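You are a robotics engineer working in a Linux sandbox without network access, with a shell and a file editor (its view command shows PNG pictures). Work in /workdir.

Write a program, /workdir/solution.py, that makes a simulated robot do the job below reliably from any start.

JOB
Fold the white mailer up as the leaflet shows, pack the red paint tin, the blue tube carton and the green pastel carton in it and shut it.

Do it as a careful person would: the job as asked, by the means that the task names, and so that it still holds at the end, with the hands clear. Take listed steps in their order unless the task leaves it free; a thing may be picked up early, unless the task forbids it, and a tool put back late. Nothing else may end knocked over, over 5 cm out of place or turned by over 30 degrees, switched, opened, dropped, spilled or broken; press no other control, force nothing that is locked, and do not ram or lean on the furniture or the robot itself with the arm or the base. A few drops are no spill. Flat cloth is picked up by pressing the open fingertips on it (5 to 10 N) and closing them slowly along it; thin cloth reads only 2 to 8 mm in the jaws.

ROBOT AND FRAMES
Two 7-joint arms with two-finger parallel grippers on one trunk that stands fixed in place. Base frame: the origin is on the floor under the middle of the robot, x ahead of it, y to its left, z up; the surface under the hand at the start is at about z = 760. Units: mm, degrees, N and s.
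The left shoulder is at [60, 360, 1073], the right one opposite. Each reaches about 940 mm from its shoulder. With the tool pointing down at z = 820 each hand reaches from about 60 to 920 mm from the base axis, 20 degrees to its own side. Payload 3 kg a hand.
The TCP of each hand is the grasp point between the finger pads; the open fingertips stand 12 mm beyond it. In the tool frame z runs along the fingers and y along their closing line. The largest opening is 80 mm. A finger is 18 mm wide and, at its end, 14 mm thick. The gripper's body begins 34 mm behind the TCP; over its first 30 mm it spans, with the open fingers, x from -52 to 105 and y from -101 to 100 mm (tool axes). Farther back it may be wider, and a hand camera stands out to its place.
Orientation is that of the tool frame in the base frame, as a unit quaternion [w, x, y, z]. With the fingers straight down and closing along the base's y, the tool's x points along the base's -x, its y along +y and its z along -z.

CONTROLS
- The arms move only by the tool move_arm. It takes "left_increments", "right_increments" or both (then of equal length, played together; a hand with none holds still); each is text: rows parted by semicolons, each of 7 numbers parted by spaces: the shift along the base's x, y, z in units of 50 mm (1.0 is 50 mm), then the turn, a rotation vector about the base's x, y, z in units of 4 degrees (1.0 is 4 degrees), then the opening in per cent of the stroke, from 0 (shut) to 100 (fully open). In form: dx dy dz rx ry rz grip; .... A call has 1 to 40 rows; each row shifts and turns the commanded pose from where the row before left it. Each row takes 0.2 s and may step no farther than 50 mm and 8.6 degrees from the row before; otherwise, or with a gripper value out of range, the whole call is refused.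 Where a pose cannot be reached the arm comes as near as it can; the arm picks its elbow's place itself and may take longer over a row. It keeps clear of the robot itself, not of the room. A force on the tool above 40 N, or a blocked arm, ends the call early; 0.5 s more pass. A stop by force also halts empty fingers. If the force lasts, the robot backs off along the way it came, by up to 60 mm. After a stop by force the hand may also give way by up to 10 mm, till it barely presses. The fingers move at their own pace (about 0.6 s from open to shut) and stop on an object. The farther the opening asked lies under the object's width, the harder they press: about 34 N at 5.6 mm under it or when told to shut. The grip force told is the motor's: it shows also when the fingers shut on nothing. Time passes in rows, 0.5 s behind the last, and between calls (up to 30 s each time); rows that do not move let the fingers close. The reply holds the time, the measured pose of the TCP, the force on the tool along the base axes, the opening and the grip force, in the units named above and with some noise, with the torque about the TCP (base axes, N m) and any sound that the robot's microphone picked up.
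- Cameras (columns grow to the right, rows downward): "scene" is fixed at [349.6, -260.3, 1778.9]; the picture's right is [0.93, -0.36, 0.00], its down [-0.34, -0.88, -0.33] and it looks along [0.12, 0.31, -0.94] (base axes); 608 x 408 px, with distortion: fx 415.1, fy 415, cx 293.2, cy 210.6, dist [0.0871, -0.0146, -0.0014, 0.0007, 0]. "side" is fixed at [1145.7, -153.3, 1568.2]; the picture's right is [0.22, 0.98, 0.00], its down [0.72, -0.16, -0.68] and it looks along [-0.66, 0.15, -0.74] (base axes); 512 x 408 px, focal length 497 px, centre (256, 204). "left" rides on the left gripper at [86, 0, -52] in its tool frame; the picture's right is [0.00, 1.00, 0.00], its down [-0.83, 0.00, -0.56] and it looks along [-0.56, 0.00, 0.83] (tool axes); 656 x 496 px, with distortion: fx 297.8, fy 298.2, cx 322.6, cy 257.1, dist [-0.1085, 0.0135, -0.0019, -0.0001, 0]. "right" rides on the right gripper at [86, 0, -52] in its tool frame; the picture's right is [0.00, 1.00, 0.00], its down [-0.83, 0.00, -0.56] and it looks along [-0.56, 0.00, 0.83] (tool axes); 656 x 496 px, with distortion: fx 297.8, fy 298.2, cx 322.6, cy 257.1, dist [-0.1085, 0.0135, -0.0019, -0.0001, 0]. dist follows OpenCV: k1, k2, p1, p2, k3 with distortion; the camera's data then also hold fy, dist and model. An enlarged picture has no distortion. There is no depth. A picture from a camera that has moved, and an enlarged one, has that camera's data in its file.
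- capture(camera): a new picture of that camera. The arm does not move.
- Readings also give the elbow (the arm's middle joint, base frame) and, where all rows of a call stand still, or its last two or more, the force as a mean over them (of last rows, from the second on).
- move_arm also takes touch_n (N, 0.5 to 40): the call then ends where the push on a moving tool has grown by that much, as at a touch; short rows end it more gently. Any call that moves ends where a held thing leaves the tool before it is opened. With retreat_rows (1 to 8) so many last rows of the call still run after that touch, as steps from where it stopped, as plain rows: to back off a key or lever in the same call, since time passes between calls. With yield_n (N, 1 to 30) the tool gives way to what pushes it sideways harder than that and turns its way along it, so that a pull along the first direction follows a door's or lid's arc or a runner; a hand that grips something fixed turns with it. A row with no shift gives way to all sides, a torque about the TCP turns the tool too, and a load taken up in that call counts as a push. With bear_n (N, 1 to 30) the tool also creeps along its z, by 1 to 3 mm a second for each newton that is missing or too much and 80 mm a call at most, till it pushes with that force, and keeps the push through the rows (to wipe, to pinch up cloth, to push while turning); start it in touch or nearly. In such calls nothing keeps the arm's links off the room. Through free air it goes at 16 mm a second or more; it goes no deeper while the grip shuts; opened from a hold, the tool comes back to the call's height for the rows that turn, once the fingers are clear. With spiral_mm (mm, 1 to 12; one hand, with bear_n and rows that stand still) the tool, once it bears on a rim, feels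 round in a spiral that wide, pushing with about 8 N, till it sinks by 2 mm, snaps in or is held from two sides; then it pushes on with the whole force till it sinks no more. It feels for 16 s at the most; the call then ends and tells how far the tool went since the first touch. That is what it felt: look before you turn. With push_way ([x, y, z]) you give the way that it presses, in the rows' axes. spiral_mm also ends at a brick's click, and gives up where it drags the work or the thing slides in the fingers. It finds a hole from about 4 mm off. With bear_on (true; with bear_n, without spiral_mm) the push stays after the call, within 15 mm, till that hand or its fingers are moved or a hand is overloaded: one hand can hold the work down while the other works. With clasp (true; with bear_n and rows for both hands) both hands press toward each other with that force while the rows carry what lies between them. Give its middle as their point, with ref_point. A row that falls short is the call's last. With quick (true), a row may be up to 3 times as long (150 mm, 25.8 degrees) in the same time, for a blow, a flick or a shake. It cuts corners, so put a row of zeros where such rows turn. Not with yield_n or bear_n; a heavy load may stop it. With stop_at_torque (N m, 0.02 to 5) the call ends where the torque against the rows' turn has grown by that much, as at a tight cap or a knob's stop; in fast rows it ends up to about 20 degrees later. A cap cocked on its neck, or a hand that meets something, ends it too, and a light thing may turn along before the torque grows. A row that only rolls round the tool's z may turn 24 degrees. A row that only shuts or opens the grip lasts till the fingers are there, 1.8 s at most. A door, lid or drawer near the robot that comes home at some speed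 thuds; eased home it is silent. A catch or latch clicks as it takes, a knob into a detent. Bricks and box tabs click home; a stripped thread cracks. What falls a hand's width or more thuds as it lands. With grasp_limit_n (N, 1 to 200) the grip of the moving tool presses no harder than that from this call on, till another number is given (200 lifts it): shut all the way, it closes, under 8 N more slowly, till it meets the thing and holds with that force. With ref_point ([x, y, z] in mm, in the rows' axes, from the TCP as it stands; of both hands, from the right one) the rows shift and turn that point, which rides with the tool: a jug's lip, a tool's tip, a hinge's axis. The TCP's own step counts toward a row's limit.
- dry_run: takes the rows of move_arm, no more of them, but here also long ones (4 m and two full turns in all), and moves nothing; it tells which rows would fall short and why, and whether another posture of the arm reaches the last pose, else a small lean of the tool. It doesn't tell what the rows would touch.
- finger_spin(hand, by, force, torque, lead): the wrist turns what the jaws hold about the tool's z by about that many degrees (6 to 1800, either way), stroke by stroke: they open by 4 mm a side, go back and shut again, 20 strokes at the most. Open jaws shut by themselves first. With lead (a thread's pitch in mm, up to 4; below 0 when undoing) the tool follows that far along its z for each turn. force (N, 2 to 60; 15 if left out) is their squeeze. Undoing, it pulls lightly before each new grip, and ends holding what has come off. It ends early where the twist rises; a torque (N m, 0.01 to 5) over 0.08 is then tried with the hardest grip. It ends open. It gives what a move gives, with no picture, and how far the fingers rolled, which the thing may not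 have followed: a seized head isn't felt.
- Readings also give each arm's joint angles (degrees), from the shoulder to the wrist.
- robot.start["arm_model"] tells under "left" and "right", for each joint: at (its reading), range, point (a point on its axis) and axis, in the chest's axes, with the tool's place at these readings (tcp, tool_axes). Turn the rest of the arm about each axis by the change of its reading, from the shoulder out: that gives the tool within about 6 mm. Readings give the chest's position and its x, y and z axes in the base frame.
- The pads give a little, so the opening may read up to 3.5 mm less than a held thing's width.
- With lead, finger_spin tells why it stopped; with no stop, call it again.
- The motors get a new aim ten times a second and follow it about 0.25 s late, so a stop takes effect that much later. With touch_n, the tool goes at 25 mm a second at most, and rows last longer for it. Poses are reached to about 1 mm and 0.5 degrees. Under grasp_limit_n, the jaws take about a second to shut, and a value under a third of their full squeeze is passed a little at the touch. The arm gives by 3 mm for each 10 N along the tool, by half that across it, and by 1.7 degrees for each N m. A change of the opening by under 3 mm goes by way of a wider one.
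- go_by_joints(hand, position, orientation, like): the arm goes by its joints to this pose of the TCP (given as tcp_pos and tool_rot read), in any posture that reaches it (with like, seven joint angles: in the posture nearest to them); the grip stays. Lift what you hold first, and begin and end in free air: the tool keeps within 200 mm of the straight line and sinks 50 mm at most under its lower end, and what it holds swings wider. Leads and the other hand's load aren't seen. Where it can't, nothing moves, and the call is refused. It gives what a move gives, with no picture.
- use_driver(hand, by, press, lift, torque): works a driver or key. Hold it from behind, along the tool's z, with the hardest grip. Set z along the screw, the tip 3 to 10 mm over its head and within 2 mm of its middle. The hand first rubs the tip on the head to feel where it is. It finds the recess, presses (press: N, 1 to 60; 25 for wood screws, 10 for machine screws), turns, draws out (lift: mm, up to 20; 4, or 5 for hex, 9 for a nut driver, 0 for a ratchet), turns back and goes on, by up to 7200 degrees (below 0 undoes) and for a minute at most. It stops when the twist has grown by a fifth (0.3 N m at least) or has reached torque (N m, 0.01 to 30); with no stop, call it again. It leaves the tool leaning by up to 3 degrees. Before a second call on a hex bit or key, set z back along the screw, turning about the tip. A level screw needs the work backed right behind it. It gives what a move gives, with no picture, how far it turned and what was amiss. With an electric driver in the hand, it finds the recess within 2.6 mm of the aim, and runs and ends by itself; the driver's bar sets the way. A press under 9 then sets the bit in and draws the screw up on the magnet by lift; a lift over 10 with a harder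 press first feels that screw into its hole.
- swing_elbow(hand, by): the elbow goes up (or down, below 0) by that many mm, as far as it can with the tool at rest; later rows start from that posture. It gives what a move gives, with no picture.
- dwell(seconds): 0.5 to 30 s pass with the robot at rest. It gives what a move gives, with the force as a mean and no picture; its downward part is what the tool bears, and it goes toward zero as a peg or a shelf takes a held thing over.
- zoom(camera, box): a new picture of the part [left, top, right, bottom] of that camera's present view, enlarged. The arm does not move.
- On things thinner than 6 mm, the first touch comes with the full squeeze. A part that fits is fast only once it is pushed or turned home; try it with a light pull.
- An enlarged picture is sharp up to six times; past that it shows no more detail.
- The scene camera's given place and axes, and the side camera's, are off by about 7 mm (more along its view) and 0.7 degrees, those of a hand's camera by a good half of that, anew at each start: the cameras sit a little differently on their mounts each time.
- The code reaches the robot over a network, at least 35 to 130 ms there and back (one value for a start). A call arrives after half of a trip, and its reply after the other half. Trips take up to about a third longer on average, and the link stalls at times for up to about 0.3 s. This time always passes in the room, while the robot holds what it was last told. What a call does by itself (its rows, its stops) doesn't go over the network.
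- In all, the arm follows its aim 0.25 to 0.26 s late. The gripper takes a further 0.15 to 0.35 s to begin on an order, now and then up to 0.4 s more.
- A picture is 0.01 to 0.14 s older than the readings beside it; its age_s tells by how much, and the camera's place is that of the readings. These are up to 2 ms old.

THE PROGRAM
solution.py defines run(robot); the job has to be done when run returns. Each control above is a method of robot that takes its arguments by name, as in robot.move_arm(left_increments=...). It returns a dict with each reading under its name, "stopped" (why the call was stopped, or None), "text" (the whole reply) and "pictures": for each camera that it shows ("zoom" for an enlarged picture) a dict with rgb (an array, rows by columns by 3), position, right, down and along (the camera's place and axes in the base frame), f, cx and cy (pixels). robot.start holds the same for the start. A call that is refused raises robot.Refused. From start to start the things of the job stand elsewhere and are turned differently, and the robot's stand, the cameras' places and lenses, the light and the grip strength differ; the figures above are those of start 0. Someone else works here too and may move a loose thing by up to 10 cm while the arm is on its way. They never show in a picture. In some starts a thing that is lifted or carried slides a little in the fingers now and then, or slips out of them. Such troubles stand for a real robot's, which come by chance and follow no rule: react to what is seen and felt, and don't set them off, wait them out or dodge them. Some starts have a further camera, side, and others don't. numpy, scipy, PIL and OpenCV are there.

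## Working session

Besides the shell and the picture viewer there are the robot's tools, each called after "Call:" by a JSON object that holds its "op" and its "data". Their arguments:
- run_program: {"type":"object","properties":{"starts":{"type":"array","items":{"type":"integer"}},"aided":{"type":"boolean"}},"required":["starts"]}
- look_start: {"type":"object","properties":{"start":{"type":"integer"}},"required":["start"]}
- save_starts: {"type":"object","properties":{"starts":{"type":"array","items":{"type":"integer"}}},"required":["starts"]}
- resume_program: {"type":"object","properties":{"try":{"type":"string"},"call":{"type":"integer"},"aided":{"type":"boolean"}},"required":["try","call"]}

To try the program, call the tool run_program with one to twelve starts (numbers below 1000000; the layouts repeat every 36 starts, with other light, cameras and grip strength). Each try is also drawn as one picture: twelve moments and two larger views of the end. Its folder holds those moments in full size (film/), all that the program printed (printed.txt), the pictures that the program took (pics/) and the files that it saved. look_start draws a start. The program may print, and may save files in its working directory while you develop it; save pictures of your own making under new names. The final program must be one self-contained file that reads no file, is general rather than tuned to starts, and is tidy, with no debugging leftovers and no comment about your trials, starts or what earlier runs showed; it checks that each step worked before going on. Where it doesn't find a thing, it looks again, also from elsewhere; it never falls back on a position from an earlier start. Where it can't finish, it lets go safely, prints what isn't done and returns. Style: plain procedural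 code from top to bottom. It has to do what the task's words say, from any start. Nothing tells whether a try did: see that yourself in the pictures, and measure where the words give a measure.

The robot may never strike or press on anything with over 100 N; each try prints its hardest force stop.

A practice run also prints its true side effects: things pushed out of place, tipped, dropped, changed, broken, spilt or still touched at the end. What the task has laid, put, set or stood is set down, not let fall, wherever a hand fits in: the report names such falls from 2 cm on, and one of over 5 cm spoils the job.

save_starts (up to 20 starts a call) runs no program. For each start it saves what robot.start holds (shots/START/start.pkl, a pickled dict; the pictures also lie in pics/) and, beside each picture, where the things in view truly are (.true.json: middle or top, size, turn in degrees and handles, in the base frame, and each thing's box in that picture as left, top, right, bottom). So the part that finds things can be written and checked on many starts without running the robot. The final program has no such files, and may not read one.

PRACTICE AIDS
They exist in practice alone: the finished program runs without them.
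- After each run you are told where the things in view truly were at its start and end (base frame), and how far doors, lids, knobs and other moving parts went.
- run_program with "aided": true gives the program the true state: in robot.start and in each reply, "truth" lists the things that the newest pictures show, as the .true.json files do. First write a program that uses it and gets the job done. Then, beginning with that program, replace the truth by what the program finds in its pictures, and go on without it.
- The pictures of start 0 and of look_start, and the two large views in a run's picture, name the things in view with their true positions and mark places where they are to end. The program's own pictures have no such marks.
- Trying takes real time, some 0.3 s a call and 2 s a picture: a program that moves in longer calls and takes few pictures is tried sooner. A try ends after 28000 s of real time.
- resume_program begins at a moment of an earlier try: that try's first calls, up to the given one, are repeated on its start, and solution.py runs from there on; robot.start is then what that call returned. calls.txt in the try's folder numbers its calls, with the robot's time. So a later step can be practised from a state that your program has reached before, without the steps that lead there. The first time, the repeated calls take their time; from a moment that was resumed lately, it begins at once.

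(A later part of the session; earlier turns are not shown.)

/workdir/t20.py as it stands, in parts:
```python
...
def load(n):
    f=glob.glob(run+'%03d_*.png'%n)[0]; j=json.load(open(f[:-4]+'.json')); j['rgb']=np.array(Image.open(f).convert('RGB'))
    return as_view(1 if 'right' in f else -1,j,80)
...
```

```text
truly, parts that move: white mailer right inner wall turns from 90 (shut) to 0 (open) degrees: 0 at the start, 0 to 109.4 on the way, 91.4 at the end; white mailer left inner wall turns from 90 (shut) to 0 (open) degrees: 0 at the start, -0.1 to 104 on the way, 89.9 at the end; white mailer right wall top turns from 90 (shut) to 0 (open) degrees: 0 at the start, -0.2 to 98.6 on the way, 87.9 at the end; white mailer left wall top turns from 90 (shut) to 0 (open) degrees: 0 at the start, -0.6 to 98.7 on the way, 89.4 at the end; white mailer right back ear turns from 90 (shut) to 0 (open) degrees: -0 at the start, -30.3 to 161 on the way, 89.5 at the end; white mailer right outer wall turns from 90 (shut) to 0 (open) degrees: 0 at the start, 0 to 90.5 on the way, 89.5 at the end; white mailer left outer wall turns from 90 (shut) to 0 (open) degrees: 0 at the start, -0.9 to 90.5 on the way, 89.5 at the end; white mailer right lid wing turns from 90 (shut) to 0 (open) degrees: 0 at the start, 0 to 163.5 on the way, 96.4 at the end
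Moving the green pastel carton aside: what the hand held slipped out
Moving the green pastel carton aside: what the hand held slipped out
Packing the red paint tin: what the hand held slipped out
The mailer is folded, packed and shut.

start 2138: the program ran to its end; ended at 976 s after 507 calls; force stops 0; side effects: none; picture: runs/051_start2138/film.png
truly, at the start (base frame, mm): white mailer middle [507.0, -26.0, 762.0], turned -88.0 degrees; red paint tin middle [473.0, 322.0, 769.0], turned 17.0 degrees; white mailer inside top [511.0, -26.0, 764.0], turned -88.0 degrees; blue tube carton middle [634.0, -224.0, 770.0], turned 128.0 degrees; green pastel carton middle [533.0, -346.0, 768.0], turned 22.0 degrees; white mailer right inner wall middle [513.0, -210.0, 762.0], turned to -0.0 degrees (shut 90.0, open 0.0); white mailer right wall top middle [512.0, -177.0, 762.0], turned to -0.0 degrees (shut 90.0, open 0.0); white mailer right back ear middle [593.0, -133.0, 763.0], turned to -0.0 degrees (shut 90.0, open 0.0); white mailer right outer wall middle [511.0, -144.0, 762.0], turned to -0.0 degrees (shut 90.0, open 0.0); white mailer right lid wing middle [676.0, -120.0, 764.0], turned to 0.0 degrees (shut 90.0, open 0.0); watercolour set lid middle [784.0, -375.0, 779.0], turned to -0.0 degrees (shut 0.0, open 184.0); white mailer left lid wing middle [670.0, 77.0, 764.0], turned to 0.0 degrees (shut 90.0, open 0.0); white mailer right front ear middle [429.0, -137.0, 762.0], turned to -0.0 degrees (shut 90.0, open 0.0); white mailer left back ear middle [586.0, 85.0, 763.0], turned to 0.0 degrees (shut 90.0, open 0.0); pocket watercolour set middle [785.0, -375.0, 768.0], turned -86.0 degrees; white mailer left inner wall middle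 [502.0, 157.0, 762.0], turned to -0.0 degrees (shut 90.0, open 0.0)
truly, at the end (base frame, mm): white mailer middle [585.0, 79.0, 761.0], turned -91.0 degrees; red paint tin middle [594.0, 80.0, 772.0], turned -91.0 degrees; white mailer inside top [589.0, 79.0, 763.0], turned -91.0 degrees; blue tube carton middle [595.0, 80.0, 789.0], turned -90.0 degrees; green pastel carton middle [596.0, 79.0, 806.0], turned 89.0 degrees; white mailer right wall top middle [584.0, -6.0, 821.0], turned to 88.4 degrees (shut 90.0, open 0.0); white mailer left wall top middle [586.0, 164.0, 821.0], turned to 88.4 degrees (shut 90.0, open 0.0); white mailer right front ear middle [553.0, -6.0, 790.0], turned to 89.5 degrees (shut 90.0, open 0.0); white mailer right outer wall middle [584.0, -10.0, 791.0], turned to 89.5 degrees (shut 90.0, open 0.0); white mailer left front ear middle [555.0, 164.0, 790.0], turned to 89.7 degrees (shut 90.0, open 0.0); white mailer left outer wall middle [586.0, 167.0, 791.0], turned to 89.5 degrees (shut 90.0, open 0.0); white mailer right inner wall middle [584.0, -3.0, 792.0], turned to 90.9 degrees (shut 90.0, open 0.0); white mailer right lid wing middle [584.0, 4.0, 797.0], turned to 96.5 degrees (shut 90.0, open 0.0); white mailer left inner wall middle [586.0, 160.0, 792.0], turned to 90.9 degrees (shut 90.0, open 0.0); white mailer left lid wing middle [586.0, 153.0, 797.0], turned to 96.2 degrees (shut 90.0, open 0.0); white mailer right back ear middle [613.0, -7.0, 789.0], turned to 89.5 degrees (shut 90.0, open 0.0)
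truly, parts that move: white mailer right inner wall turns from 90 (shut) to 0 (open) degrees: -0 at the start, -0 to 103.4 on the way, 90.9 at the end; white mailer right wall top turns from 90 (shut) to 0 (open) degrees: -0 at the start, -0.1 to 99 on the way, 88.4 at the end; white mailer right back ear turns from 90 (shut) to 0 (open) degrees: -0 at the start, -27.8 to 161.5 on the way, 89.5 at the end; white mailer right outer wall turns from 90 (shut) to 0 (open) degrees: -0 at the start, -0.3 to 90.5 on the way, 89.5 at the end; white mailer right lid wing turns from 90 (shut) to 0 (open) degrees: 0 at the start, 0 to 162.5 on the way, 96.5 at the end; watercolour set lid turns from 0 (shut) to 184 (open) degrees: -0 at the start, -0 to -0 on the way, -0 at the end; white mailer left lid wing turns from 90 (shut) to 0 (open) degrees: 0 at the start, 0 to 163.6 on the way, 96.2 at the end; white mailer right front ear turns from 90 (shut) to 0 (open) degrees: -0 at the start, -12 to 155.7 on the way, 89.5 at the end
The mailer is folded, packed and shut.

start 2189: the program ran to its end; ended at 1000 s after 546 calls; force stops 0; side effects: none; picture: runs/051_start2189/film.png
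truly, at the start (base frame, mm): white mailer middle [495.0, -130.0, 762.0], turned -73.0 degrees; red paint tin middle [499.0, 245.0, 769.0], turned 74.0 degrees; white mailer inside top [499.0, -129.0, 764.0], turned -73.0 degrees; blue tube carton middle [417.0, -440.0, 768.0], turned -48.0 degrees; green pastel carton middle [594.0, -438.0, 768.0], turned -108.0 degrees; white mailer left back ear middle [542.0, -2.0, 763.0], turned to 0.0 degrees (shut 90.0, open 0.0); white mailer left lid wing middle [625.0, 13.0, 763.0], turned to 0.0 degrees (shut 90.0, open 0.0); white mailer left wall top middle [452.0, 14.0, 762.0], turned to -0.0 degrees (shut 90.0, open 0.0); white mailer left outer wall middle [461.0, -17.0, 762.0], turned to -0.0 degrees (shut 90.0, open 0.0); white mailer left inner wall middle [442.0, 45.0, 762.0], turned to -0.0 degrees (shut 90.0, open 0.0); white mailer back wall middle [575.0, -106.0, 763.0], turned to 0.0 degrees (shut 90.0, open 0.0); white mailer right front ear middle [448.0, -258.0, 762.0], turned to -0.0 degrees (shut 90.0, open 0.0); white mailer lid middle [654.0, -82.0, 763.0], turned to -0.0 degrees (shut 90.0, open 0.0); white mailer tuck flap middle [728.0, -59.0, 764.0], turned to -0.0 degrees (shut 90.0, open 0.0); white mailer right inner wall middle [549.0, -305.0, 763.0], turned to -0.0 degrees (shut 90.0, open 0.0); white mailer left front ear middle [385.0, -50.0, 762.0], turned to 0.0 degrees (shut 90.0, open 0.0)
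truly, at the end (base frame, mm): white mailer middle [584.0, 78.0, 761.0], turned -90.0 degrees; red paint tin middle [598.0, 82.0, 772.0], turned 90.0 degrees; white mailer inside top [588.0, 78.0, 763.0], turned -90.0 degrees; green pastel carton middle [597.0, 79.0, 806.0], turned -91.0 degrees; white mailer right wall top middle [584.0, -7.0, 821.0], turned to 89.0 degrees (shut 90.0, open 0.0); white mailer left wall top middle [585.0, 164.0, 821.0], turned to 88.4 degrees (shut 90.0, open 0.0); white mailer right front ear middle [553.0, -7.0, 790.0], turned to 89.5 degrees (shut 90.0, open 0.0); white mailer right outer wall middle [584.0, -10.0, 791.0], turned to 89.5 degrees (shut 90.0, open 0.0); white mailer left front ear middle [554.0, 164.0, 790.0], turned to 89.5 degrees (shut 90.0, open 0.0); white mailer left outer wall middle [585.0, 167.0, 791.0], turned to 89.5 degrees (shut 90.0, open 0.0); white mailer right inner wall middle [584.0, -3.0, 792.0], turned to 90.3 degrees (shut 90.0, open 0.0); white mailer right lid wing middle [584.0, 3.0, 797.0], turned to 95.5 degrees (shut 90.0, open 0.0); white mailer left inner wall middle [585.0, 160.0, 792.0], turned to 90.9 degrees (shut 90.0, open 0.0); white mailer left lid wing middle [585.0, 154.0, 797.0], turned to 93.8 degrees (shut 90.0, open 0.0); white mailer right back ear middle [613.0, -7.0, 789.0], turned to 89.5 degrees (shut 90.0, open 0.0); white mailer left back ear middle [614.0, 163.0, 789.0], turned to 89.5 degrees (shut 90.0, open 0.0)
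truly, parts that move: white mailer left back ear turns from 90 (shut) to 0 (open) degrees: 0 at the start, -27.8 to 159.4 on the way, 89.5 at the end; white mailer left lid wing turns from 90 (shut) to 0 (open) degrees: 0 at the start, 0 to 163.5 on the way, 93.8 at the end; white mailer left wall top turns from 90 (shut) to 0 (open) degrees: -0 at the start, -0.6 to 98.5 on the way, 88.4 at the end; white mailer left outer wall turns from 90 (shut) to 0 (open) degrees: -0 at the start, -0.8 to 90.4 on the way, 89.5 at the end; white mailer left inner wall turns from 90 (shut) to 0 (open) degrees: -0 at the start, -0 to 108.8 on the way, 90.9 at the end; white mailer back wall turns from 90 (shut) to 0 (open) degrees: 0 at the start, 0 to 148.2 on the way, 91.3 at the end; white mailer right front ear turns from 90 (shut) to 0 (open) degrees: -0 at the start, -10.6 to 160.6 on the way, 89.5 at the end; white mailer lid turns from 90 (shut) to 0 (open) degrees: -0 at the start, -74 to 91.2 on the way, 91.2 at the end
Packing the green pastel carton: what the hand held slipped out
Packing the green pastel carton: what the hand held slipped out
The mailer is folded, packed and shut.

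start 2231: the program ran to its end; ended at 991 s after 519 calls; force stops 0; side effects: none; picture: runs/051_start2231/film.png
truly, at the start (base frame, mm): white mailer middle [500.0, -18.0, 762.0], turned -144.0 degrees; red paint tin middle [479.0, 255.0, 769.0], turned -143.0 degrees; white mailer inside top [503.0, -21.0, 764.0], turned -144.0 degrees; blue tube carton middle [429.0, -276.0, 768.0], turned -86.0 degrees; green pastel carton middle [559.0, -330.0, 768.0], turned -68.0 degrees; white mailer left front ear middle [541.0, 113.0, 763.0], turned to -0.0 degrees (shut 90.0, open 0.0); white mailer left inner wall middle [649.0, 89.0, 763.0], turned to -0.0 degrees (shut 90.0, open 0.0); white mailer left wall top middle [623.0, 71.0, 763.0], turned to -0.0 degrees (shut 90.0, open 0.0); white mailer left outer wall middle [596.0, 51.0, 763.0], turned to -0.0 degrees (shut 90.0, open 0.0); white mailer front wall middle [452.0, 50.0, 762.0], turned to 0.0 degrees (shut 90.0, open 0.0); white mailer left back ear middle [637.0, -21.0, 763.0], turned to 0.0 degrees (shut 90.0, open 0.0); white mailer right lid wing middle [518.0, -210.0, 763.0], turned to -0.0 degrees (shut 90.0, open 0.0); white mailer tuck flap middle [643.0, -215.0, 763.0], turned to -0.0 degrees (shut 90.0, open 0.0); empty half pan middle [745.0, -435.0, 767.0], turned -108.0 degrees; mailer leaflet middle [913.0, 65.0, 895.0], turned -88.0 degrees; white mailer lid middle [597.0, -152.0, 763.0], turned to -0.0 degrees (shut 90.0, open 0.0)
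truly, at the end (base frame, mm): white mailer middle [583.0, 84.0, 761.0], turned -89.0 degrees; red paint tin middle [594.0, 84.0, 772.0], turned 91.0 degrees; white mailer inside top [587.0, 84.0, 763.0], turned -89.0 degrees; blue tube carton middle [593.0, 82.0, 789.0], turned -89.0 degrees; green pastel carton middle [594.0, 86.0, 806.0], turned 92.0 degrees; white mailer left wall top middle [581.0, 169.0, 821.0], turned to 89.0 degrees (shut 90.0, open 0.0); white mailer right wall top middle [585.0, -1.0, 821.0], turned to 87.8 degrees (shut 90.0, open 0.0); white mailer left outer wall middle [581.0, 172.0, 791.0], turned to 89.6 degrees (shut 90.0, open 0.0); white mailer left front ear middle [550.0, 168.0, 790.0], turned to 89.9 degrees (shut 90.0, open 0.0); white mailer right front ear middle [555.0, -2.0, 790.0], turned to 89.5 degrees (shut 90.0, open 0.0); white mailer left inner wall middle [581.0, 165.0, 792.0], turned to 90.3 degrees (shut 90.0, open 0.0); white mailer right outer wall middle [585.0, -5.0, 791.0], turned to 89.5 degrees (shut 90.0, open 0.0); white mailer left lid wing middle [582.0, 159.0, 797.0], turned to 94.9 degrees (shut 90.0, open 0.0); white mailer right inner wall middle [585.0, 2.0, 792.0], turned to 91.5 degrees (shut 90.0, open 0.0); white mailer left back ear middle [611.0, 169.0, 789.0], turned to 90.0 degrees (shut 90.0, open 0.0); white mailer right lid wing middle [586.0, 9.0, 797.0], turned to 95.4 degrees (shut 90.0, open 0.0)
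truly, parts that move: white mailer left front ear turns from 90 (shut) to 0 (open) degrees: -0 at the start, -9 to 161.5 on the way, 89.9 at the end; white mailer left inner wall turns from 90 (shut) to 0 (open) degrees: -0 at the start, -0 to 105 on the way, 90.3 at the end; white mailer left wall top turns from 90 (shut) to 0 (open) degrees: -0 at the start, -0.6 to 98.8 on the way, 89 at the end; white mailer left outer wall turns from 90 (shut) to 0 (open) degrees: -0 at the start, -4.1 to 90.5 on the way, 89.6 at the end; white mailer front wall turns from 90 (shut) to 0 (open) degrees: 0 at the start, 0 to 139.2 on the way, 89.1 at the end; white mailer left back ear turns from 90 (shut) to 0 (open) degrees: 0 at the start, -39.9 to 161 on the way, 90 at the end; white mailer right lid wing turns from 90 (shut) to 0 (open) degrees: -0 at the start, -0.1 to 161.8 on the way, 95.4 at the end; white mailer tuck flap turns from 90 (shut) to 0 (open) degrees: -0 at the start, -0 to 118.6 on the way, 88.4 at the end
Packing the red paint tin: what the hand held slipped out
The mailer is folded, packed and shut.

start 2248: the program ran to its end; ended at 964 s after 506 calls; force stops 0; side effects: none; picture: runs/051_start2248/film.png
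truly, at the start (base frame, mm): white mailer middle [546.0, 57.0, 763.0], turned -31.0 degrees; red paint tin middle [416.0, 517.0, 769.0], turned -173.0 degrees; white mailer inside top [548.0, 61.0, 764.0], turned -31.0 degrees; blue tube carton middle [552.0, -134.0, 768.0], turned -24.0 degrees; green pastel carton middle [426.0, -140.0, 768.0], turned 103.0 degrees; watercolour set lid middle [734.0, -275.0, 779.0], turned to -0.0 degrees (shut 0.0, open 184.0); pocket watercolour set middle [735.0, -275.0, 768.0], turned -86.0 degrees; white mailer left lid wing middle [548.0, 250.0, 763.0], turned to -0.0 degrees (shut 90.0, open 0.0); white mailer right front ear middle [596.0, -69.0, 763.0], turned to 0.0 degrees (shut 90.0, open 0.0); white mailer left back ear middle [496.0, 184.0, 763.0], turned to 0.0 degrees (shut 90.0, open 0.0); white mailer right inner wall middle [702.0, -38.0, 764.0], turned to -0.0 degrees (shut 90.0, open 0.0); white mailer right wall top middle [674.0, -21.0, 764.0], turned to -0.0 degrees (shut 90.0, open 0.0); white mailer right outer wall middle [646.0, -4.0, 764.0], turned to -0.0 degrees (shut 90.0, open 0.0); empty half pan middle [695.0, -385.0, 767.0], turned -108.0 degrees; white mailer left inner wall middle [389.0, 153.0, 762.0], turned to 0.0 degrees (shut 90.0, open 0.0); white mailer left wall top middle [417.0, 136.0, 762.0], turned to 0.0 degrees (shut 90.0, open 0.0)
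truly, at the end (base frame, mm): white mailer middle [536.0, 78.0, 761.0], turned -90.0 degrees; red paint tin middle [546.0, 81.0, 772.0], turned 90.0 degrees; white mailer inside top [540.0, 78.0, 763.0], turned -90.0 degrees; blue tube carton middle [546.0, 77.0, 789.0], turned 90.0 degrees; green pastel carton middle [548.0, 78.0, 806.0], turned 89.0 degrees; white mailer right wall top middle [536.0, -7.0, 821.0], turned to 88.4 degrees (shut 90.0, open 0.0); white mailer left wall top middle [536.0, 163.0, 821.0], turned to 88.5 degrees (shut 90.0, open 0.0); white mailer right outer wall middle [536.0, -10.0, 791.0], turned to 89.5 degrees (shut 90.0, open 0.0); white mailer left outer wall middle [536.0, 167.0, 791.0], turned to 89.5 degrees (shut 90.0, open 0.0); white mailer right inner wall middle [536.0, -3.0, 792.0], turned to 90.9 degrees (shut 90.0, open 0.0); white mailer right back ear middle [565.0, -7.0, 789.0], turned to 89.5 degrees (shut 90.0, open 0.0); white mailer right lid wing middle [536.0, 3.0, 797.0], turned to 95.9 degrees (shut 90.0, open 0.0); white mailer right front ear middle [505.0, -7.0, 790.0], turned to 89.5 degrees (shut 90.0, open 0.0); white mailer left inner wall middle [536.0, 159.0, 792.0], turned to 90.8 degrees (shut 90.0, open 0.0); white mailer left back ear middle [566.0, 163.0, 789.0], turned to 89.5 degrees (shut 90.0, open 0.0); white mailer left front ear middle [505.0, 163.0, 790.0], turned to 89.5 degrees (shut 90.0, open 0.0)
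truly, parts that move: watercolour set lid turns from 0 (shut) to 184 (open) degrees: -0 at the start, -0 to -0 on the way, -0 at the end; white mailer left lid wing turns from 90 (shut) to 0 (open) degrees: -0 at the start, -2.3 to 163.8 on the way, 96.5 at the end; white mailer right front ear turns from 90 (shut) to 0 (open) degrees: 0 at the start, -7.6 to 157.3 on the way, 89.5 at the end; white mailer left back ear turns from 90 (shut) to 0 (open) degrees: 0 at the start, -38.7 to 160.5 on the way, 89.5 at the end; white mailer right inner wall turns from 90 (shut) to 0 (open) degrees: -0 at the start, -0 to 103.7 on the way, 90.9 at the end; white mailer right wall top turns from 90 (shut) to 0 (open) degrees: -0 at the start, -0.1 to 98.8 on the way, 88.4 at the end; white mailer right outer wall turns from 90 (shut) to 0 (open) degrees: -0 at the start, -0.4 to 90.5 on the way, 89.5 at the end; white mailer left inner wall turns from 90 (shut) to 0 (open) degrees: 0 at the start, 0 to 107.9 on the way, 90.8 at the end
Moving the green pastel carton aside: what the hand held slipped out
The mailer is folded, packed and shut.

start 2301: the program ran to its end; ended at 911 s after 478 calls; force stops 0; side effects: none; picture: runs/051_start2301/film.png
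truly, at the start (base frame, mm): white mailer middle [448.0, -141.0, 762.0], turned -79.0 degrees; red paint tin middle [387.0, 203.0, 769.0], turned 2.0 degrees; white mailer inside top [452.0, -141.0, 764.0], turned -79.0 degrees; blue tube carton middle [454.0, -410.0, 768.0], turned -153.0 degrees; green pastel carton middle [359.0, -464.0, 768.0], turned -89.0 degrees; white mailer left outer wall middle [425.0, -26.0, 762.0], turned to -0.0 degrees (shut 90.0, open 0.0); white mailer left wall top middle [419.0, 7.0, 762.0], turned to -0.0 degrees (shut 90.0, open 0.0); white mailer left front ear middle [347.0, -50.0, 762.0], turned to 0.0 degrees (shut 90.0, open 0.0); white mailer left inner wall middle [413.0, 38.0, 762.0], turned to -0.0 degrees (shut 90.0, open 0.0); white mailer left back ear middle [508.0, -19.0, 763.0], turned to 0.0 degrees (shut 90.0, open 0.0); white mailer front wall middle [366.0, -157.0, 762.0], turned to 0.0 degrees (shut 90.0, open 0.0); white mailer back wall middle [530.0, -126.0, 763.0], turned to 0.0 degrees (shut 90.0, open 0.0); white mailer right inner wall middle [482.0, -321.0, 763.0], turned to -0.0 degrees (shut 90.0, open 0.0); white mailer left lid wing middle [592.0, -13.0, 763.0], turned to 0.0 degrees (shut 90.0, open 0.0); white mailer right front ear middle [388.0, -264.0, 762.0], turned to -0.0 degrees (shut 90.0, open 0.0); white mailer right wall top middle [476.0, -290.0, 763.0], turned to -0.0 degrees (shut 90.0, open 0.0)
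truly, at the end (base frame, mm): white mailer middle [528.0, 77.0, 761.0], turned -90.0 degrees; red paint tin middle [538.0, 79.0, 772.0], turned -90.0 degrees; white mailer inside top [532.0, 77.0, 763.0], turned -90.0 degrees; blue tube carton middle [538.0, 79.0, 789.0], turned -90.0 degrees; green pastel carton middle [538.0, 77.0, 806.0], turned -91.0 degrees; white mailer right wall top middle [528.0, -8.0, 821.0], turned to 87.9 degrees (shut 90.0, open 0.0); white mailer left wall top middle [528.0, 162.0, 821.0], turned to 87.8 degrees (shut 90.0, open 0.0); white mailer right outer wall middle [528.0, -11.0, 791.0], turned to 89.5 degrees (shut 90.0, open 0.0); white mailer right back ear middle [558.0, -8.0, 789.0], turned to 89.5 degrees (shut 90.0, open 0.0); white mailer left outer wall middle [528.0, 166.0, 791.0], turned to 89.5 degrees (shut 90.0, open 0.0); white mailer right inner wall middle [528.0, -4.0, 792.0], turned to 91.4 degrees (shut 90.0, open 0.0); white mailer right lid wing middle [529.0, 3.0, 797.0], turned to 96.7 degrees (shut 90.0, open 0.0); white mailer right front ear middle [497.0, -8.0, 790.0], turned to 89.5 degrees (shut 90.0, open 0.0); white mailer left back ear middle [558.0, 162.0, 789.0], turned to 89.5 degrees (shut 90.0, open 0.0); white mailer left inner wall middle [528.0, 158.0, 792.0], turned to 91.5 degrees (shut 90.0, open 0.0); white mailer left lid wing middle [529.0, 152.0, 797.0], turned to 96.3 degrees (shut 90.0, open 0.0)
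truly, parts that move: white mailer left outer wall turns from 90 (shut) to 0 (open) degrees: -0 at the start, -0.1 to 90.5 on the way, 89.5 at the end; white mailer left wall top turns from 90 (shut) to 0 (open) degrees: -0 at the start, -0.6 to 98.9 on the way, 87.8 at the end; white mailer left front ear turns from 90 (shut) to 0 (open) degrees: 0 at the start, -8.9 to 159.3 on the way, 89.5 at the end; white mailer left inner wall turns from 90 (shut) to 0 (open) degrees: -0 at the start, -0 to 109.9 on the way, 91.5 at the end; white mailer left back ear turns from 90 (shut) to 0 (open) degrees: 0 at the start, -40.5 to 157.5 on the way, 89.5 at the end; white mailer front wall turns from 90 (shut) to 0 (open) degrees: 0 at the start, 0 to 139.1 on the way, 89.1 at the end; white mailer back wall turns from 90 (shut) to 0 (open) degrees: 0 at the start, 0 to 150.7 on the way, 91.3 at the end; white mailer right inner wall turns from 90 (shut) to 0 (open) degrees: -0 at the start, -0 to 110.2 on the way, 91.4 at the end
The mailer is folded, packed and shut.

start 2322: the program ran to its end; ended at 987 s after 529 calls; force stops 0; side effects: none; picture: runs/051_start2322/film.png
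truly, at the start (base frame, mm): white mailer middle [596.0, -25.0, 763.0], turned -41.0 degrees; red paint tin middle [504.0, 390.0, 769.0], turned 167.0 degrees; white mailer inside top [598.0, -22.0, 764.0], turned -41.0 degrees; blue tube carton middle [527.0, -216.0, 768.0], turned 25.0 degrees; green pastel carton middle [650.0, -241.0, 768.0], turned 162.0 degrees; white mailer right front ear middle [623.0, -158.0, 763.0], turned to -0.0 degrees (shut 90.0, open 0.0); white mailer front wall middle [541.0, -87.0, 762.0], turned to 0.0 degrees (shut 90.0, open 0.0); white mailer left lid wing middle [632.0, 165.0, 763.0], turned to -0.0 degrees (shut 90.0, open 0.0); white mailer right outer wall middle [684.0, -103.0, 763.0], turned to 0.0 degrees (shut 90.0, open 0.0); white mailer right wall top middle [709.0, -125.0, 764.0], turned to -0.0 degrees (shut 90.0, open 0.0); white mailer right inner wall middle [733.0, -146.0, 764.0], turned to -0.0 degrees (shut 90.0, open 0.0); white mailer left back ear middle [569.0, 109.0, 762.0], turned to 0.0 degrees (shut 90.0, open 0.0); white mailer tuck flap middle [757.0, 158.0, 764.0], turned to -0.0 degrees (shut 90.0, open 0.0); white mailer lid middle [705.0, 99.0, 763.0], turned to -0.0 degrees (shut 90.0, open 0.0); white mailer left front ear middle [460.0, -15.0, 762.0], turned to 0.2 degrees (shut 90.0, open 0.0); white mailer right back ear middle [732.0, -35.0, 764.0], turned to 0.0 degrees (shut 90.0, open 0.0)
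truly, at the end (base frame, mm): white mailer middle [594.0, 83.0, 761.0], turned -93.0 degrees; red paint tin middle [606.0, 83.0, 772.0], turned 87.0 degrees; white mailer inside top [598.0, 83.0, 763.0], turned -93.0 degrees; blue tube carton middle [604.0, 84.0, 789.0], turned 87.0 degrees; green pastel carton middle [606.0, 79.0, 806.0], turned -93.0 degrees; white mailer left wall top middle [599.0, 168.0, 821.0], turned to 88.7 degrees (shut 90.0, open 0.0); white mailer right wall top middle [590.0, -2.0, 821.0], turned to 87.8 degrees (shut 90.0, open 0.0); white mailer left front ear middle [568.0, 170.0, 790.0], turned to 89.6 degrees (shut 90.0, open 0.0); white mailer left outer wall middle [599.0, 171.0, 791.0], turned to 89.5 degrees (shut 90.0, open 0.0); white mailer right outer wall middle [589.0, -5.0, 791.0], turned to 89.5 degrees (shut 90.0, open 0.0); white mailer right front ear middle [559.0, 0.0, 790.0], turned to 89.5 degrees (shut 90.0, open 0.0); white mailer left inner wall middle [599.0, 164.0, 792.0], turned to 90.6 degrees (shut 90.0, open 0.0); white mailer left lid wing middle [599.0, 158.0, 797.0], turned to 95.8 degrees (shut 90.0, open 0.0); white mailer right inner wall middle [590.0, 2.0, 792.0], turned to 91.5 degrees (shut 90.0, open 0.0); white mailer right lid wing middle [591.0, 8.0, 797.0], turned to 96.4 degrees (shut 90.0, open 0.0); white mailer right back ear middle [619.0, -4.0, 789.0], turned to 89.5 degrees (shut 90.0, open 0.0)
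truly, parts that move: white mailer right front ear turns from 90 (shut) to 0 (open) degrees: -0 at the start, -6.7 to 154.1 on the way, 89.5 at the end; white mailer front wall turns from 90 (shut) to 0 (open) degrees: 0 at the start, 0 to 138 on the way, 89 at the end; white mailer left lid wing turns from 90 (shut) to 0 (open) degrees: -0 at the start, -0.6 to 163.1 on the way, 95.8 at the end; white mailer right outer wall turns from 90 (shut) to 0 (open) degrees: 0 at the start, -2.1 to 90.5 on the way, 89.5 at the end; white mailer right wall top turns from 90 (shut) to 0 (open) degrees: -0 at the start, -0.1 to 98.8 on the way, 87.8 at the end; white mailer right inner wall turns from 90 (shut) to 0 (open) degrees: -0 at the start, -0 to 108.9 on the way, 91.5 at the end; white mailer left back ear turns from 90 (shut) to 0 (open) degrees: 0 at the start, -27.8 to 160.7 on the way, 89.6 at the end; white mailer tuck flap turns from 90 (shut) to 0 (open) degrees: -0 at the start, -0 to 118.9 on the way, 88.4 at the end
Packing the blue tube carton: what the hand held slipped out
The mailer is folded, packed and shut.

start 2351: the program ran to its end; ended at 995 s after 517 calls; force stops 0; side effects: none; picture: runs/051_start2351/film.png
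truly, at the start (base frame, mm): white mailer middle [564.0, -32.0, 763.0], turned -100.0 degrees; red paint tin middle [497.0, 306.0, 769.0], turned -39.0 degrees; white mailer inside top [568.0, -33.0, 765.0], turned -100.0 degrees; blue tube carton middle [565.0, -315.0, 768.0], turned 154.0 degrees; green pastel carton middle [619.0, -230.0, 768.0], turned -17.0 degrees; white mailer left inner wall middle [597.0, 148.0, 763.0], turned to -0.0 degrees (shut 90.0, open 0.0); white mailer left wall top middle [591.0, 116.0, 763.0], turned to -0.0 degrees (shut 90.0, open 0.0); white mailer left outer wall middle [585.0, 84.0, 763.0], turned to -0.0 degrees (shut 90.0, open 0.0); white mailer right inner wall middle [531.0, -212.0, 763.0], turned to -0.0 degrees (shut 90.0, open 0.0); white mailer left front ear middle [503.0, 90.0, 763.0], turned to -0.0 degrees (shut 90.0, open 0.0); white mailer right wall top middle [537.0, -180.0, 763.0], turned to -0.0 degrees (shut 90.0, open 0.0); white mailer left back ear middle [664.0, 60.0, 764.0], turned to 0.0 degrees (shut 90.0, open 0.0); white mailer right outer wall middle [543.0, -148.0, 763.0], turned to -0.0 degrees (shut 90.0, open 0.0); white mailer right back ear middle [625.0, -154.0, 764.0], turned to -0.0 degrees (shut 90.0, open 0.0); white mailer right front ear middle [464.0, -124.0, 763.0], turned to -0.0 degrees (shut 90.0, open 0.0); white mailer front wall middle [482.0, -17.0, 763.0], turned to -0.0 degrees (shut 90.0, open 0.0)
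truly, at the end (base frame, mm): white mailer middle [583.0, 85.0, 761.0], turned -90.0 degrees; red paint tin middle [595.0, 86.0, 772.0], turned -90.0 degrees; white mailer inside top [587.0, 85.0, 763.0], turned -90.0 degrees; blue tube carton middle [594.0, 81.0, 789.0], turned -90.0 degrees; green pastel carton middle [596.0, 82.0, 806.0], turned 89.0 degrees; white mailer left wall top middle [583.0, 170.0, 821.0], turned to 88.6 degrees (shut 90.0, open 0.0); white mailer right wall top middle [582.0, 0.0, 821.0], turned to 88.0 degrees (shut 90.0, open 0.0); white mailer left front ear middle [553.0, 170.0, 790.0], turned to 89.5 degrees (shut 90.0, open 0.0); white mailer left outer wall middle [583.0, 174.0, 791.0], turned to 89.5 degrees (shut 90.0, open 0.0); white mailer left inner wall middle [583.0, 166.0, 792.0], turned to 90.7 degrees (shut 90.0, open 0.0); white mailer left lid wing middle [584.0, 160.0, 797.0], turned to 96.4 degrees (shut 90.0, open 0.0); white mailer right front ear middle [552.0, 0.0, 790.0], turned to 89.5 degrees (shut 90.0, open 0.0); white mailer right outer wall middle [582.0, -3.0, 791.0], turned to 89.5 degrees (shut 90.0, open 0.0); white mailer right inner wall middle [582.0, 4.0, 792.0], turned to 91.3 degrees (shut 90.0, open 0.0); white mailer left back ear middle [613.0, 170.0, 789.0], turned to 89.5 degrees (shut 90.0, open 0.0); white mailer right lid wing middle [583.0, 10.0, 797.0], turned to 96.2 degrees (shut 90.0, open 0.0)
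truly, parts that move: white mailer left inner wall turns from 90 (shut) to 0 (open) degrees: -0 at the start, -0 to 103.8 on the way, 90.7 at the end; white mailer left wall top turns from 90 (shut) to 0 (open) degrees: -0 at the start, -0.6 to 99.1 on the way, 88.6 at the end; white mailer left outer wall turns from 90 (shut) to 0 (open) degrees: -0 at the start, -1.7 to 90.5 on the way, 89.5 at the end; white mailer right inner wall turns from 90 (shut) to 0 (open) degrees: -0 at the start, -0 to 108.9 on the way, 91.3 at the end; white mailer left front ear turns from 90 (shut) to 0 (open) degrees: -0 at the start, -8.9 to 160.1 on the way, 89.5 at the end; white mailer right wall top turns from 90 (shut) to 0 (open) degrees: -0 at the start, -0.1 to 98.8 on the way, 88 at the end; white mailer left back ear turns from 90 (shut) to 0 (open) degrees: 0 at the start, -34.9 to 159 on the way, 89.5 at the end; white mailer right outer wall turns from 90 (shut) to 0 (open) degrees: -0 at the start, -1.7 to 90.5 on the way, 89.5 at the end
The mailer is folded, packed and shut.

start 2407: the program ran to its end; ended at 1038 s after 552 calls; force stops 0; side effects: none; picture: runs/051_start2407/film.png
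truly, at the start (base frame, mm): white mailer middle [715.0, 22.0, 763.0], turned 130.0 degrees; red paint tin middle [621.0, 285.0, 769.0], turned -74.0 degrees; white mailer inside top [712.0, 20.0, 765.0], turned 130.0 degrees; blue tube carton middle [610.0, -366.0, 768.0], turned -157.0 degrees; green pastel carton middle [577.0, -242.0, 768.0], turned -80.0 degrees; white mailer right inner wall middle [597.0, 162.0, 762.0], turned to -0.0 degrees (shut 90.0, open 0.0); white mailer right front ear middle [708.0, 158.0, 763.0], turned to -0.0 degrees (shut 90.0, open 0.0); white mailer right wall top middle [618.0, 138.0, 762.0], turned to -0.0 degrees (shut 90.0, open 0.0); white mailer right outer wall middle [639.0, 113.0, 763.0], turned to -0.0 degrees (shut 90.0, open 0.0); white mailer tuck flap middle [529.0, -135.0, 762.0], turned to 0.0 degrees (shut 90.0, open 0.0); white mailer left lid wing middle [652.0, -160.0, 763.0], turned to -0.0 degrees (shut 90.0, open 0.0); white mailer right back ear middle [582.0, 52.0, 762.0], turned to -0.0 degrees (shut 90.0, open 0.0); white mailer front wall middle [779.0, 76.0, 764.0], turned to -0.0 degrees (shut 90.0, open 0.0); white mailer lid middle [588.0, -84.0, 762.0], turned to 0.1 degrees (shut 90.0, open 0.0); white mailer right lid wing middle [525.0, -9.0, 762.0], turned to 0.0 degrees (shut 90.0, open 0.0); white mailer back wall middle [651.0, -32.0, 763.0], turned to 0.0 degrees (shut 90.0, open 0.0)
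truly, at the end (base frame, mm): white mailer middle [591.0, 78.0, 761.0], turned -92.0 degrees; red paint tin middle [604.0, 80.0, 772.0], turned -92.0 degrees; white mailer inside top [595.0, 78.0, 763.0], turned -92.0 degrees; blue tube carton middle [603.0, 72.0, 789.0], turned -91.0 degrees; green pastel carton middle [600.0, 75.0, 806.0], turned -92.0 degrees; white mailer right wall top middle [588.0, -7.0, 821.0], turned to 88.0 degrees (shut 90.0, open 0.0); white mailer left wall top middle [594.0, 163.0, 821.0], turned to 90.4 degrees (shut 90.0, open 0.0); white mailer right front ear middle [557.0, -6.0, 790.0], turned to 89.5 degrees (shut 90.0, open 0.0); white mailer right outer wall middle [588.0, -11.0, 791.0], turned to 89.5 degrees (shut 90.0, open 0.0); white mailer left front ear middle [563.0, 164.0, 790.0], turned to 89.6 degrees (shut 90.0, open 0.0); white mailer left outer wall middle [594.0, 166.0, 791.0], turned to 89.5 degrees (shut 90.0, open 0.0); white mailer right inner wall middle [588.0, -4.0, 792.0], turned to 91.3 degrees (shut 90.0, open 0.0); white mailer right lid wing middle [589.0, 2.0, 797.0], turned to 94.5 degrees (shut 90.0, open 0.0); white mailer left inner wall middle [593.0, 159.0, 791.0], turned to 88.9 degrees (shut 90.0, open 0.0); white mailer left lid wing middle [594.0, 152.0, 797.0], turned to 96.1 degrees (shut 90.0, open 0.0); white mailer right back ear middle [617.0, -8.0, 789.0], turned to 89.5 degrees (shut 90.0, open 0.0)
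truly, parts that move: white mailer right inner wall turns from 90 (shut) to 0 (open) degrees: -0 at the start, -0 to 109.2 on the way, 91.3 at the end; white mailer right front ear turns from 90 (shut) to 0 (open) degrees: -0 at the start, -6.6 to 157.7 on the way, 89.5 at the end; white mailer right wall top turns from 90 (shut) to 0 (open) degrees: -0 at the start, -0 to 99.1 on the way, 88 at the end; white mailer right outer wall turns from 90 (shut) to 0 (open) degrees: -0 at the start, -0.6 to 90.5 on the way, 89.5 at the end; white mailer tuck flap turns from 90 (shut) to 0 (open) degrees: 0 at the start, 0 to 119.5 on the way, 88.4 at the end; white mailer left lid wing turns from 90 (shut) to 0 (open) degrees: -0 at the start, -0.3 to 162.5 on the way, 96.1 at the end; white mailer right back ear turns from 90 (shut) to 0 (open) degrees: -0 at the start, -29.4 to 161.4 on the way, 89.5 at the end; white mailer front wall turns from 90 (shut) to 0 (open) degrees: -0 at the start, -0 to 138 on the way, 89 at the end
The mailer is folded, packed and shut.

start 2432: the program ran to its end; ended at 1003 s after 509 calls; force stops 0; side effects: none; picture: runs/051_start2432/film.png
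truly, at the start (base frame, mm): white mailer middle [563.0, 165.0, 763.0], turned -43.0 degrees; red paint tin middle [510.0, 418.0, 769.0], turned -147.0 degrees; white mailer inside top [566.0, 168.0, 764.0], turned -43.0 degrees; blue tube carton middle [455.0, -312.0, 768.0], turned 124.0 degrees; green pastel carton middle [549.0, -266.0, 768.0], turned -46.0 degrees; white mailer left inner wall middle [429.0, 290.0, 762.0], turned to 0.0 degrees (shut 90.0, open 0.0); white mailer left wall top middle [452.0, 268.0, 762.0], turned to 0.0 degrees (shut 90.0, open 0.0); white mailer left outer wall middle [476.0, 245.0, 762.0], turned to 0.1 degrees (shut 90.0, open 0.0); white mailer left back ear middle [539.0, 299.0, 763.0], turned to 0.0 degrees (shut 90.0, open 0.0); white mailer left front ear middle [427.0, 179.0, 762.0], turned to 0.1 degrees (shut 90.0, open 0.0); white mailer left lid wing middle [604.0, 354.0, 763.0], turned to -0.0 degrees (shut 90.0, open 0.0); white mailer back wall middle [620.0, 226.0, 763.0], turned to -0.0 degrees (shut 90.0, open 0.0); white mailer front wall middle [506.0, 104.0, 762.0], turned to -0.0 degrees (shut 90.0, open 0.0); white mailer lid middle [676.0, 286.0, 764.0], turned to -0.0 degrees (shut 90.0, open 0.0); white mailer right front ear middle [586.0, 31.0, 763.0], turned to -0.0 degrees (shut 90.0, open 0.0); white mailer tuck flap middle [729.0, 343.0, 764.0], turned to -0.0 degrees (shut 90.0, open 0.0)
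truly, at the end (base frame, mm): white mailer middle [587.0, 82.0, 761.0], turned -88.0 degrees; red paint tin middle [597.0, 83.0, 772.0], turned 92.0 degrees; white mailer inside top [591.0, 82.0, 763.0], turned -88.0 degrees; white mailer left wall top middle [584.0, 167.0, 821.0], turned to 88.2 degrees (shut 90.0, open 0.0); white mailer right wall top middle [589.0, -3.0, 821.0], turned to 87.9 degrees (shut 90.0, open 0.0); white mailer left outer wall middle [584.0, 170.0, 791.0], turned to 89.5 degrees (shut 90.0, open 0.0); white mailer left front ear middle [553.0, 166.0, 790.0], turned to 89.6 degrees (shut 90.0, open 0.0); white mailer right front ear middle [559.0, -4.0, 790.0], turned to 89.5 degrees (shut 90.0, open 0.0); white mailer right outer wall middle [589.0, -7.0, 791.0], turned to 89.5 degrees (shut 90.0, open 0.0); white mailer left inner wall middle [584.0, 163.0, 792.0], turned to 91.1 degrees (shut 90.0, open 0.0); white mailer left lid wing middle [585.0, 156.0, 797.0], turned to 96.2 degrees (shut 90.0, open 0.0); white mailer right inner wall middle [589.0, 0.0, 792.0], turned to 91.4 degrees (shut 90.0, open 0.0); white mailer right lid wing middle [590.0, 7.0, 797.0], turned to 96.4 degrees (shut 90.0, open 0.0); white mailer left back ear middle [613.0, 168.0, 789.0], turned to 89.5 degrees (shut 90.0, open 0.0); white mailer right back ear middle [619.0, -2.0, 789.0], turned to 89.5 degrees (shut 90.0, open 0.0); white mailer lid middle [587.0, 82.0, 818.0], turned to 91.2 degrees (shut 90.0, open 0.0)
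truly, parts that move: white mailer left inner wall turns from 90 (shut) to 0 (open) degrees: 0 at the start, 0 to 109.3 on the way, 91.1 at the end; white mailer left wall top turns from 90 (shut) to 0 (open) degrees: 0 at the start, -0.6 to 98.8 on the way, 88.2 at the end; white mailer left outer wall turns from 90 (shut) to 0 (open) degrees: 0.1 at the start, -0.2 to 90.5 on the way, 89.5 at the end; white mailer left back ear turns from 90 (shut) to 0 (open) degrees: 0 at the start, -27.8 to 160.2 on the way, 89.5 at the end; white mailer left front ear turns from 90 (shut) to 0 (open) degrees: 0.1 at the start, -7.6 to 158 on the way, 89.6 at the end; white mailer left lid wing turns from 90 (shut) to 0 (open) degrees: -0 at the start, -0 to 162 on the way, 96.2 at the end; white mailer back wall turns from 90 (shut) to 0 (open) degrees: -0 at the start, -0 to 148 on the way, 91.3 at the end; white mailer front wall turns from 90 (shut) to 0 (open) degrees: -0 at the start, -0 to 138.5 on the way, 89.1 at the end
The mailer is folded, packed and shut.
```

```bash
cd /workdir; cmp solution.py bak/051/solution.py && cmp solution.py runs/051_start2432/solution.py && echo same; python3 - <<'E'
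import glob,json,cv2,numpy as np
# for each try: the last hand picture with the lid still open, cropped round the box
END={2016:(585,77),2053:(540,69),2090:(585,81),2138:(585,79),2189:(584,78),2231:(583,84),2248:(536,78),2301:(528,77),2322:(594,83),2351:(583,85),2407:(591,78),2432:(587,82)}
tiles=[]
for n,(x,y) in END.items():
    P=sorted(glob.glob('runs/051_start%d/pics/*.png'%n)); row=[]
    for f in (P[-7],P[-2]):
        c=json.load(open(f[:-3]+'json')); im=cv2.imread(f)
        K=np.array([[c['f'],0,c['cx']],[0,c['fy'],c['cy']],[0,0,1]]); R=np.array([c['right'],c['down'],c['along']])
        X,Y=np.meshgrid(np.linspace(x+110,x-100,150),np.linspace(y+140,y-140,200),indexing='ij')
        Q=(np.dstack([X,Y,X*0+812]).reshape(-1,3)-c['position'])@R.T
        uv=cv2.projectPoints(Q,np.zeros(3),np.zeros(3),K,np.array(c['dist'],float))[0].reshape(150,200,2).astype(np.float32)
        t=cv2.convertScaleAbs(cv2.remap(im,uv[...,0],uv[...,1],cv2.INTER_CUBIC),alpha=1.5); cv2.putText(t,str(n),(3,14),0,.5,(0,255,255),1); row.append(t)
    tiles.append(np.hstack(row))
cv2.imwrite('v/o.png',np.vstack([np.hstack(tiles[i:i+3]) for i in range(0,12,3)]))
E
```

```text
same
```

View /workdir/v/o.png

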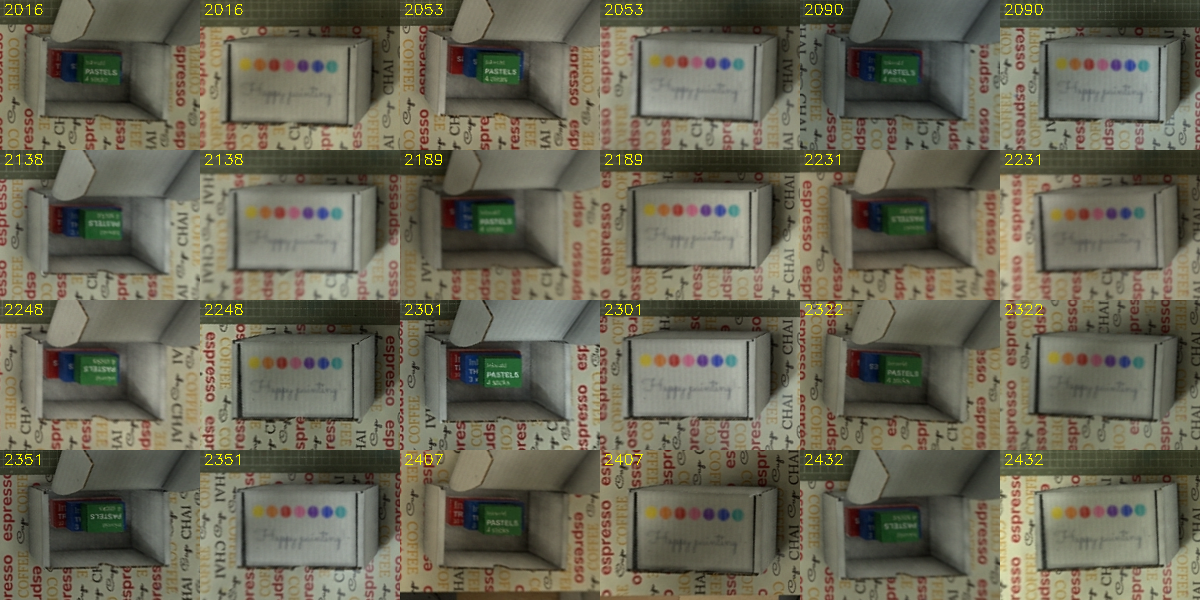

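View /workdir/runs/051_start2432/film.png

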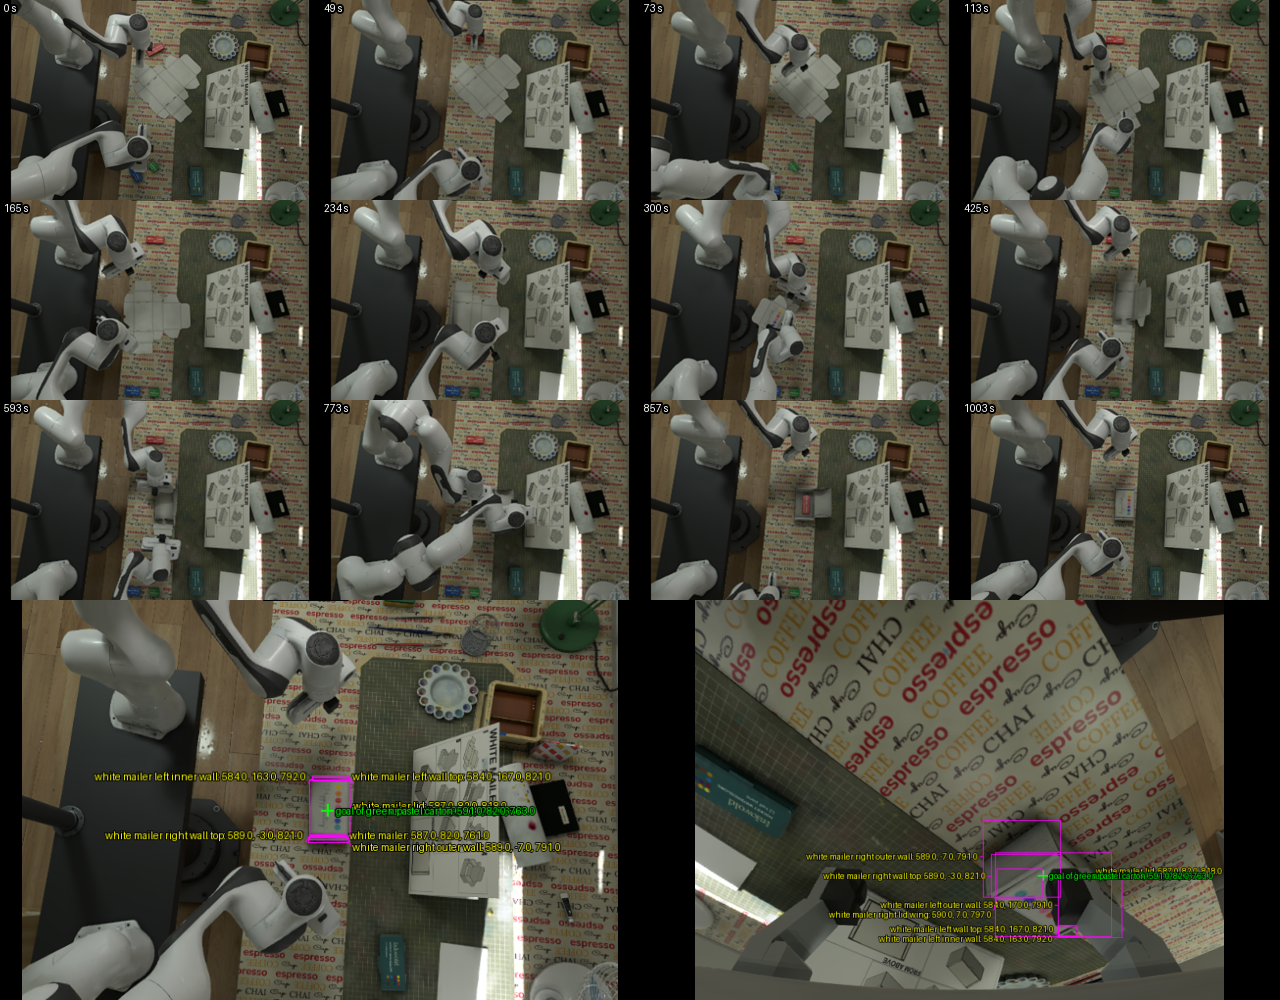

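```bash
cd /workdir && cmp solution.py bak/051/solution.py && echo identical && python3 -m py_compile solution.py && echo compiles && wc -l solution.py && grep -nE "open\(|pickle|truth|imwrite|\.save\(|np\.load|imread|^import|^from" solution.py; echo ---; grep -nEi "#.*(start [0-9]|run 0|trial|try [0-9]|debug|TODO)" solution.py; echo done
```

```text
identical
compiles
1125 solution.py
7:import re
8:from itertools import combinations, permutations, product
9:from types import SimpleNamespace
11:import cv2
12:import numpy as np
13:from scipy.ndimage import gaussian_filter
14:from scipy.optimize import least_squares
15:from scipy.spatial.transform import Rotation as Rot
---
done
```

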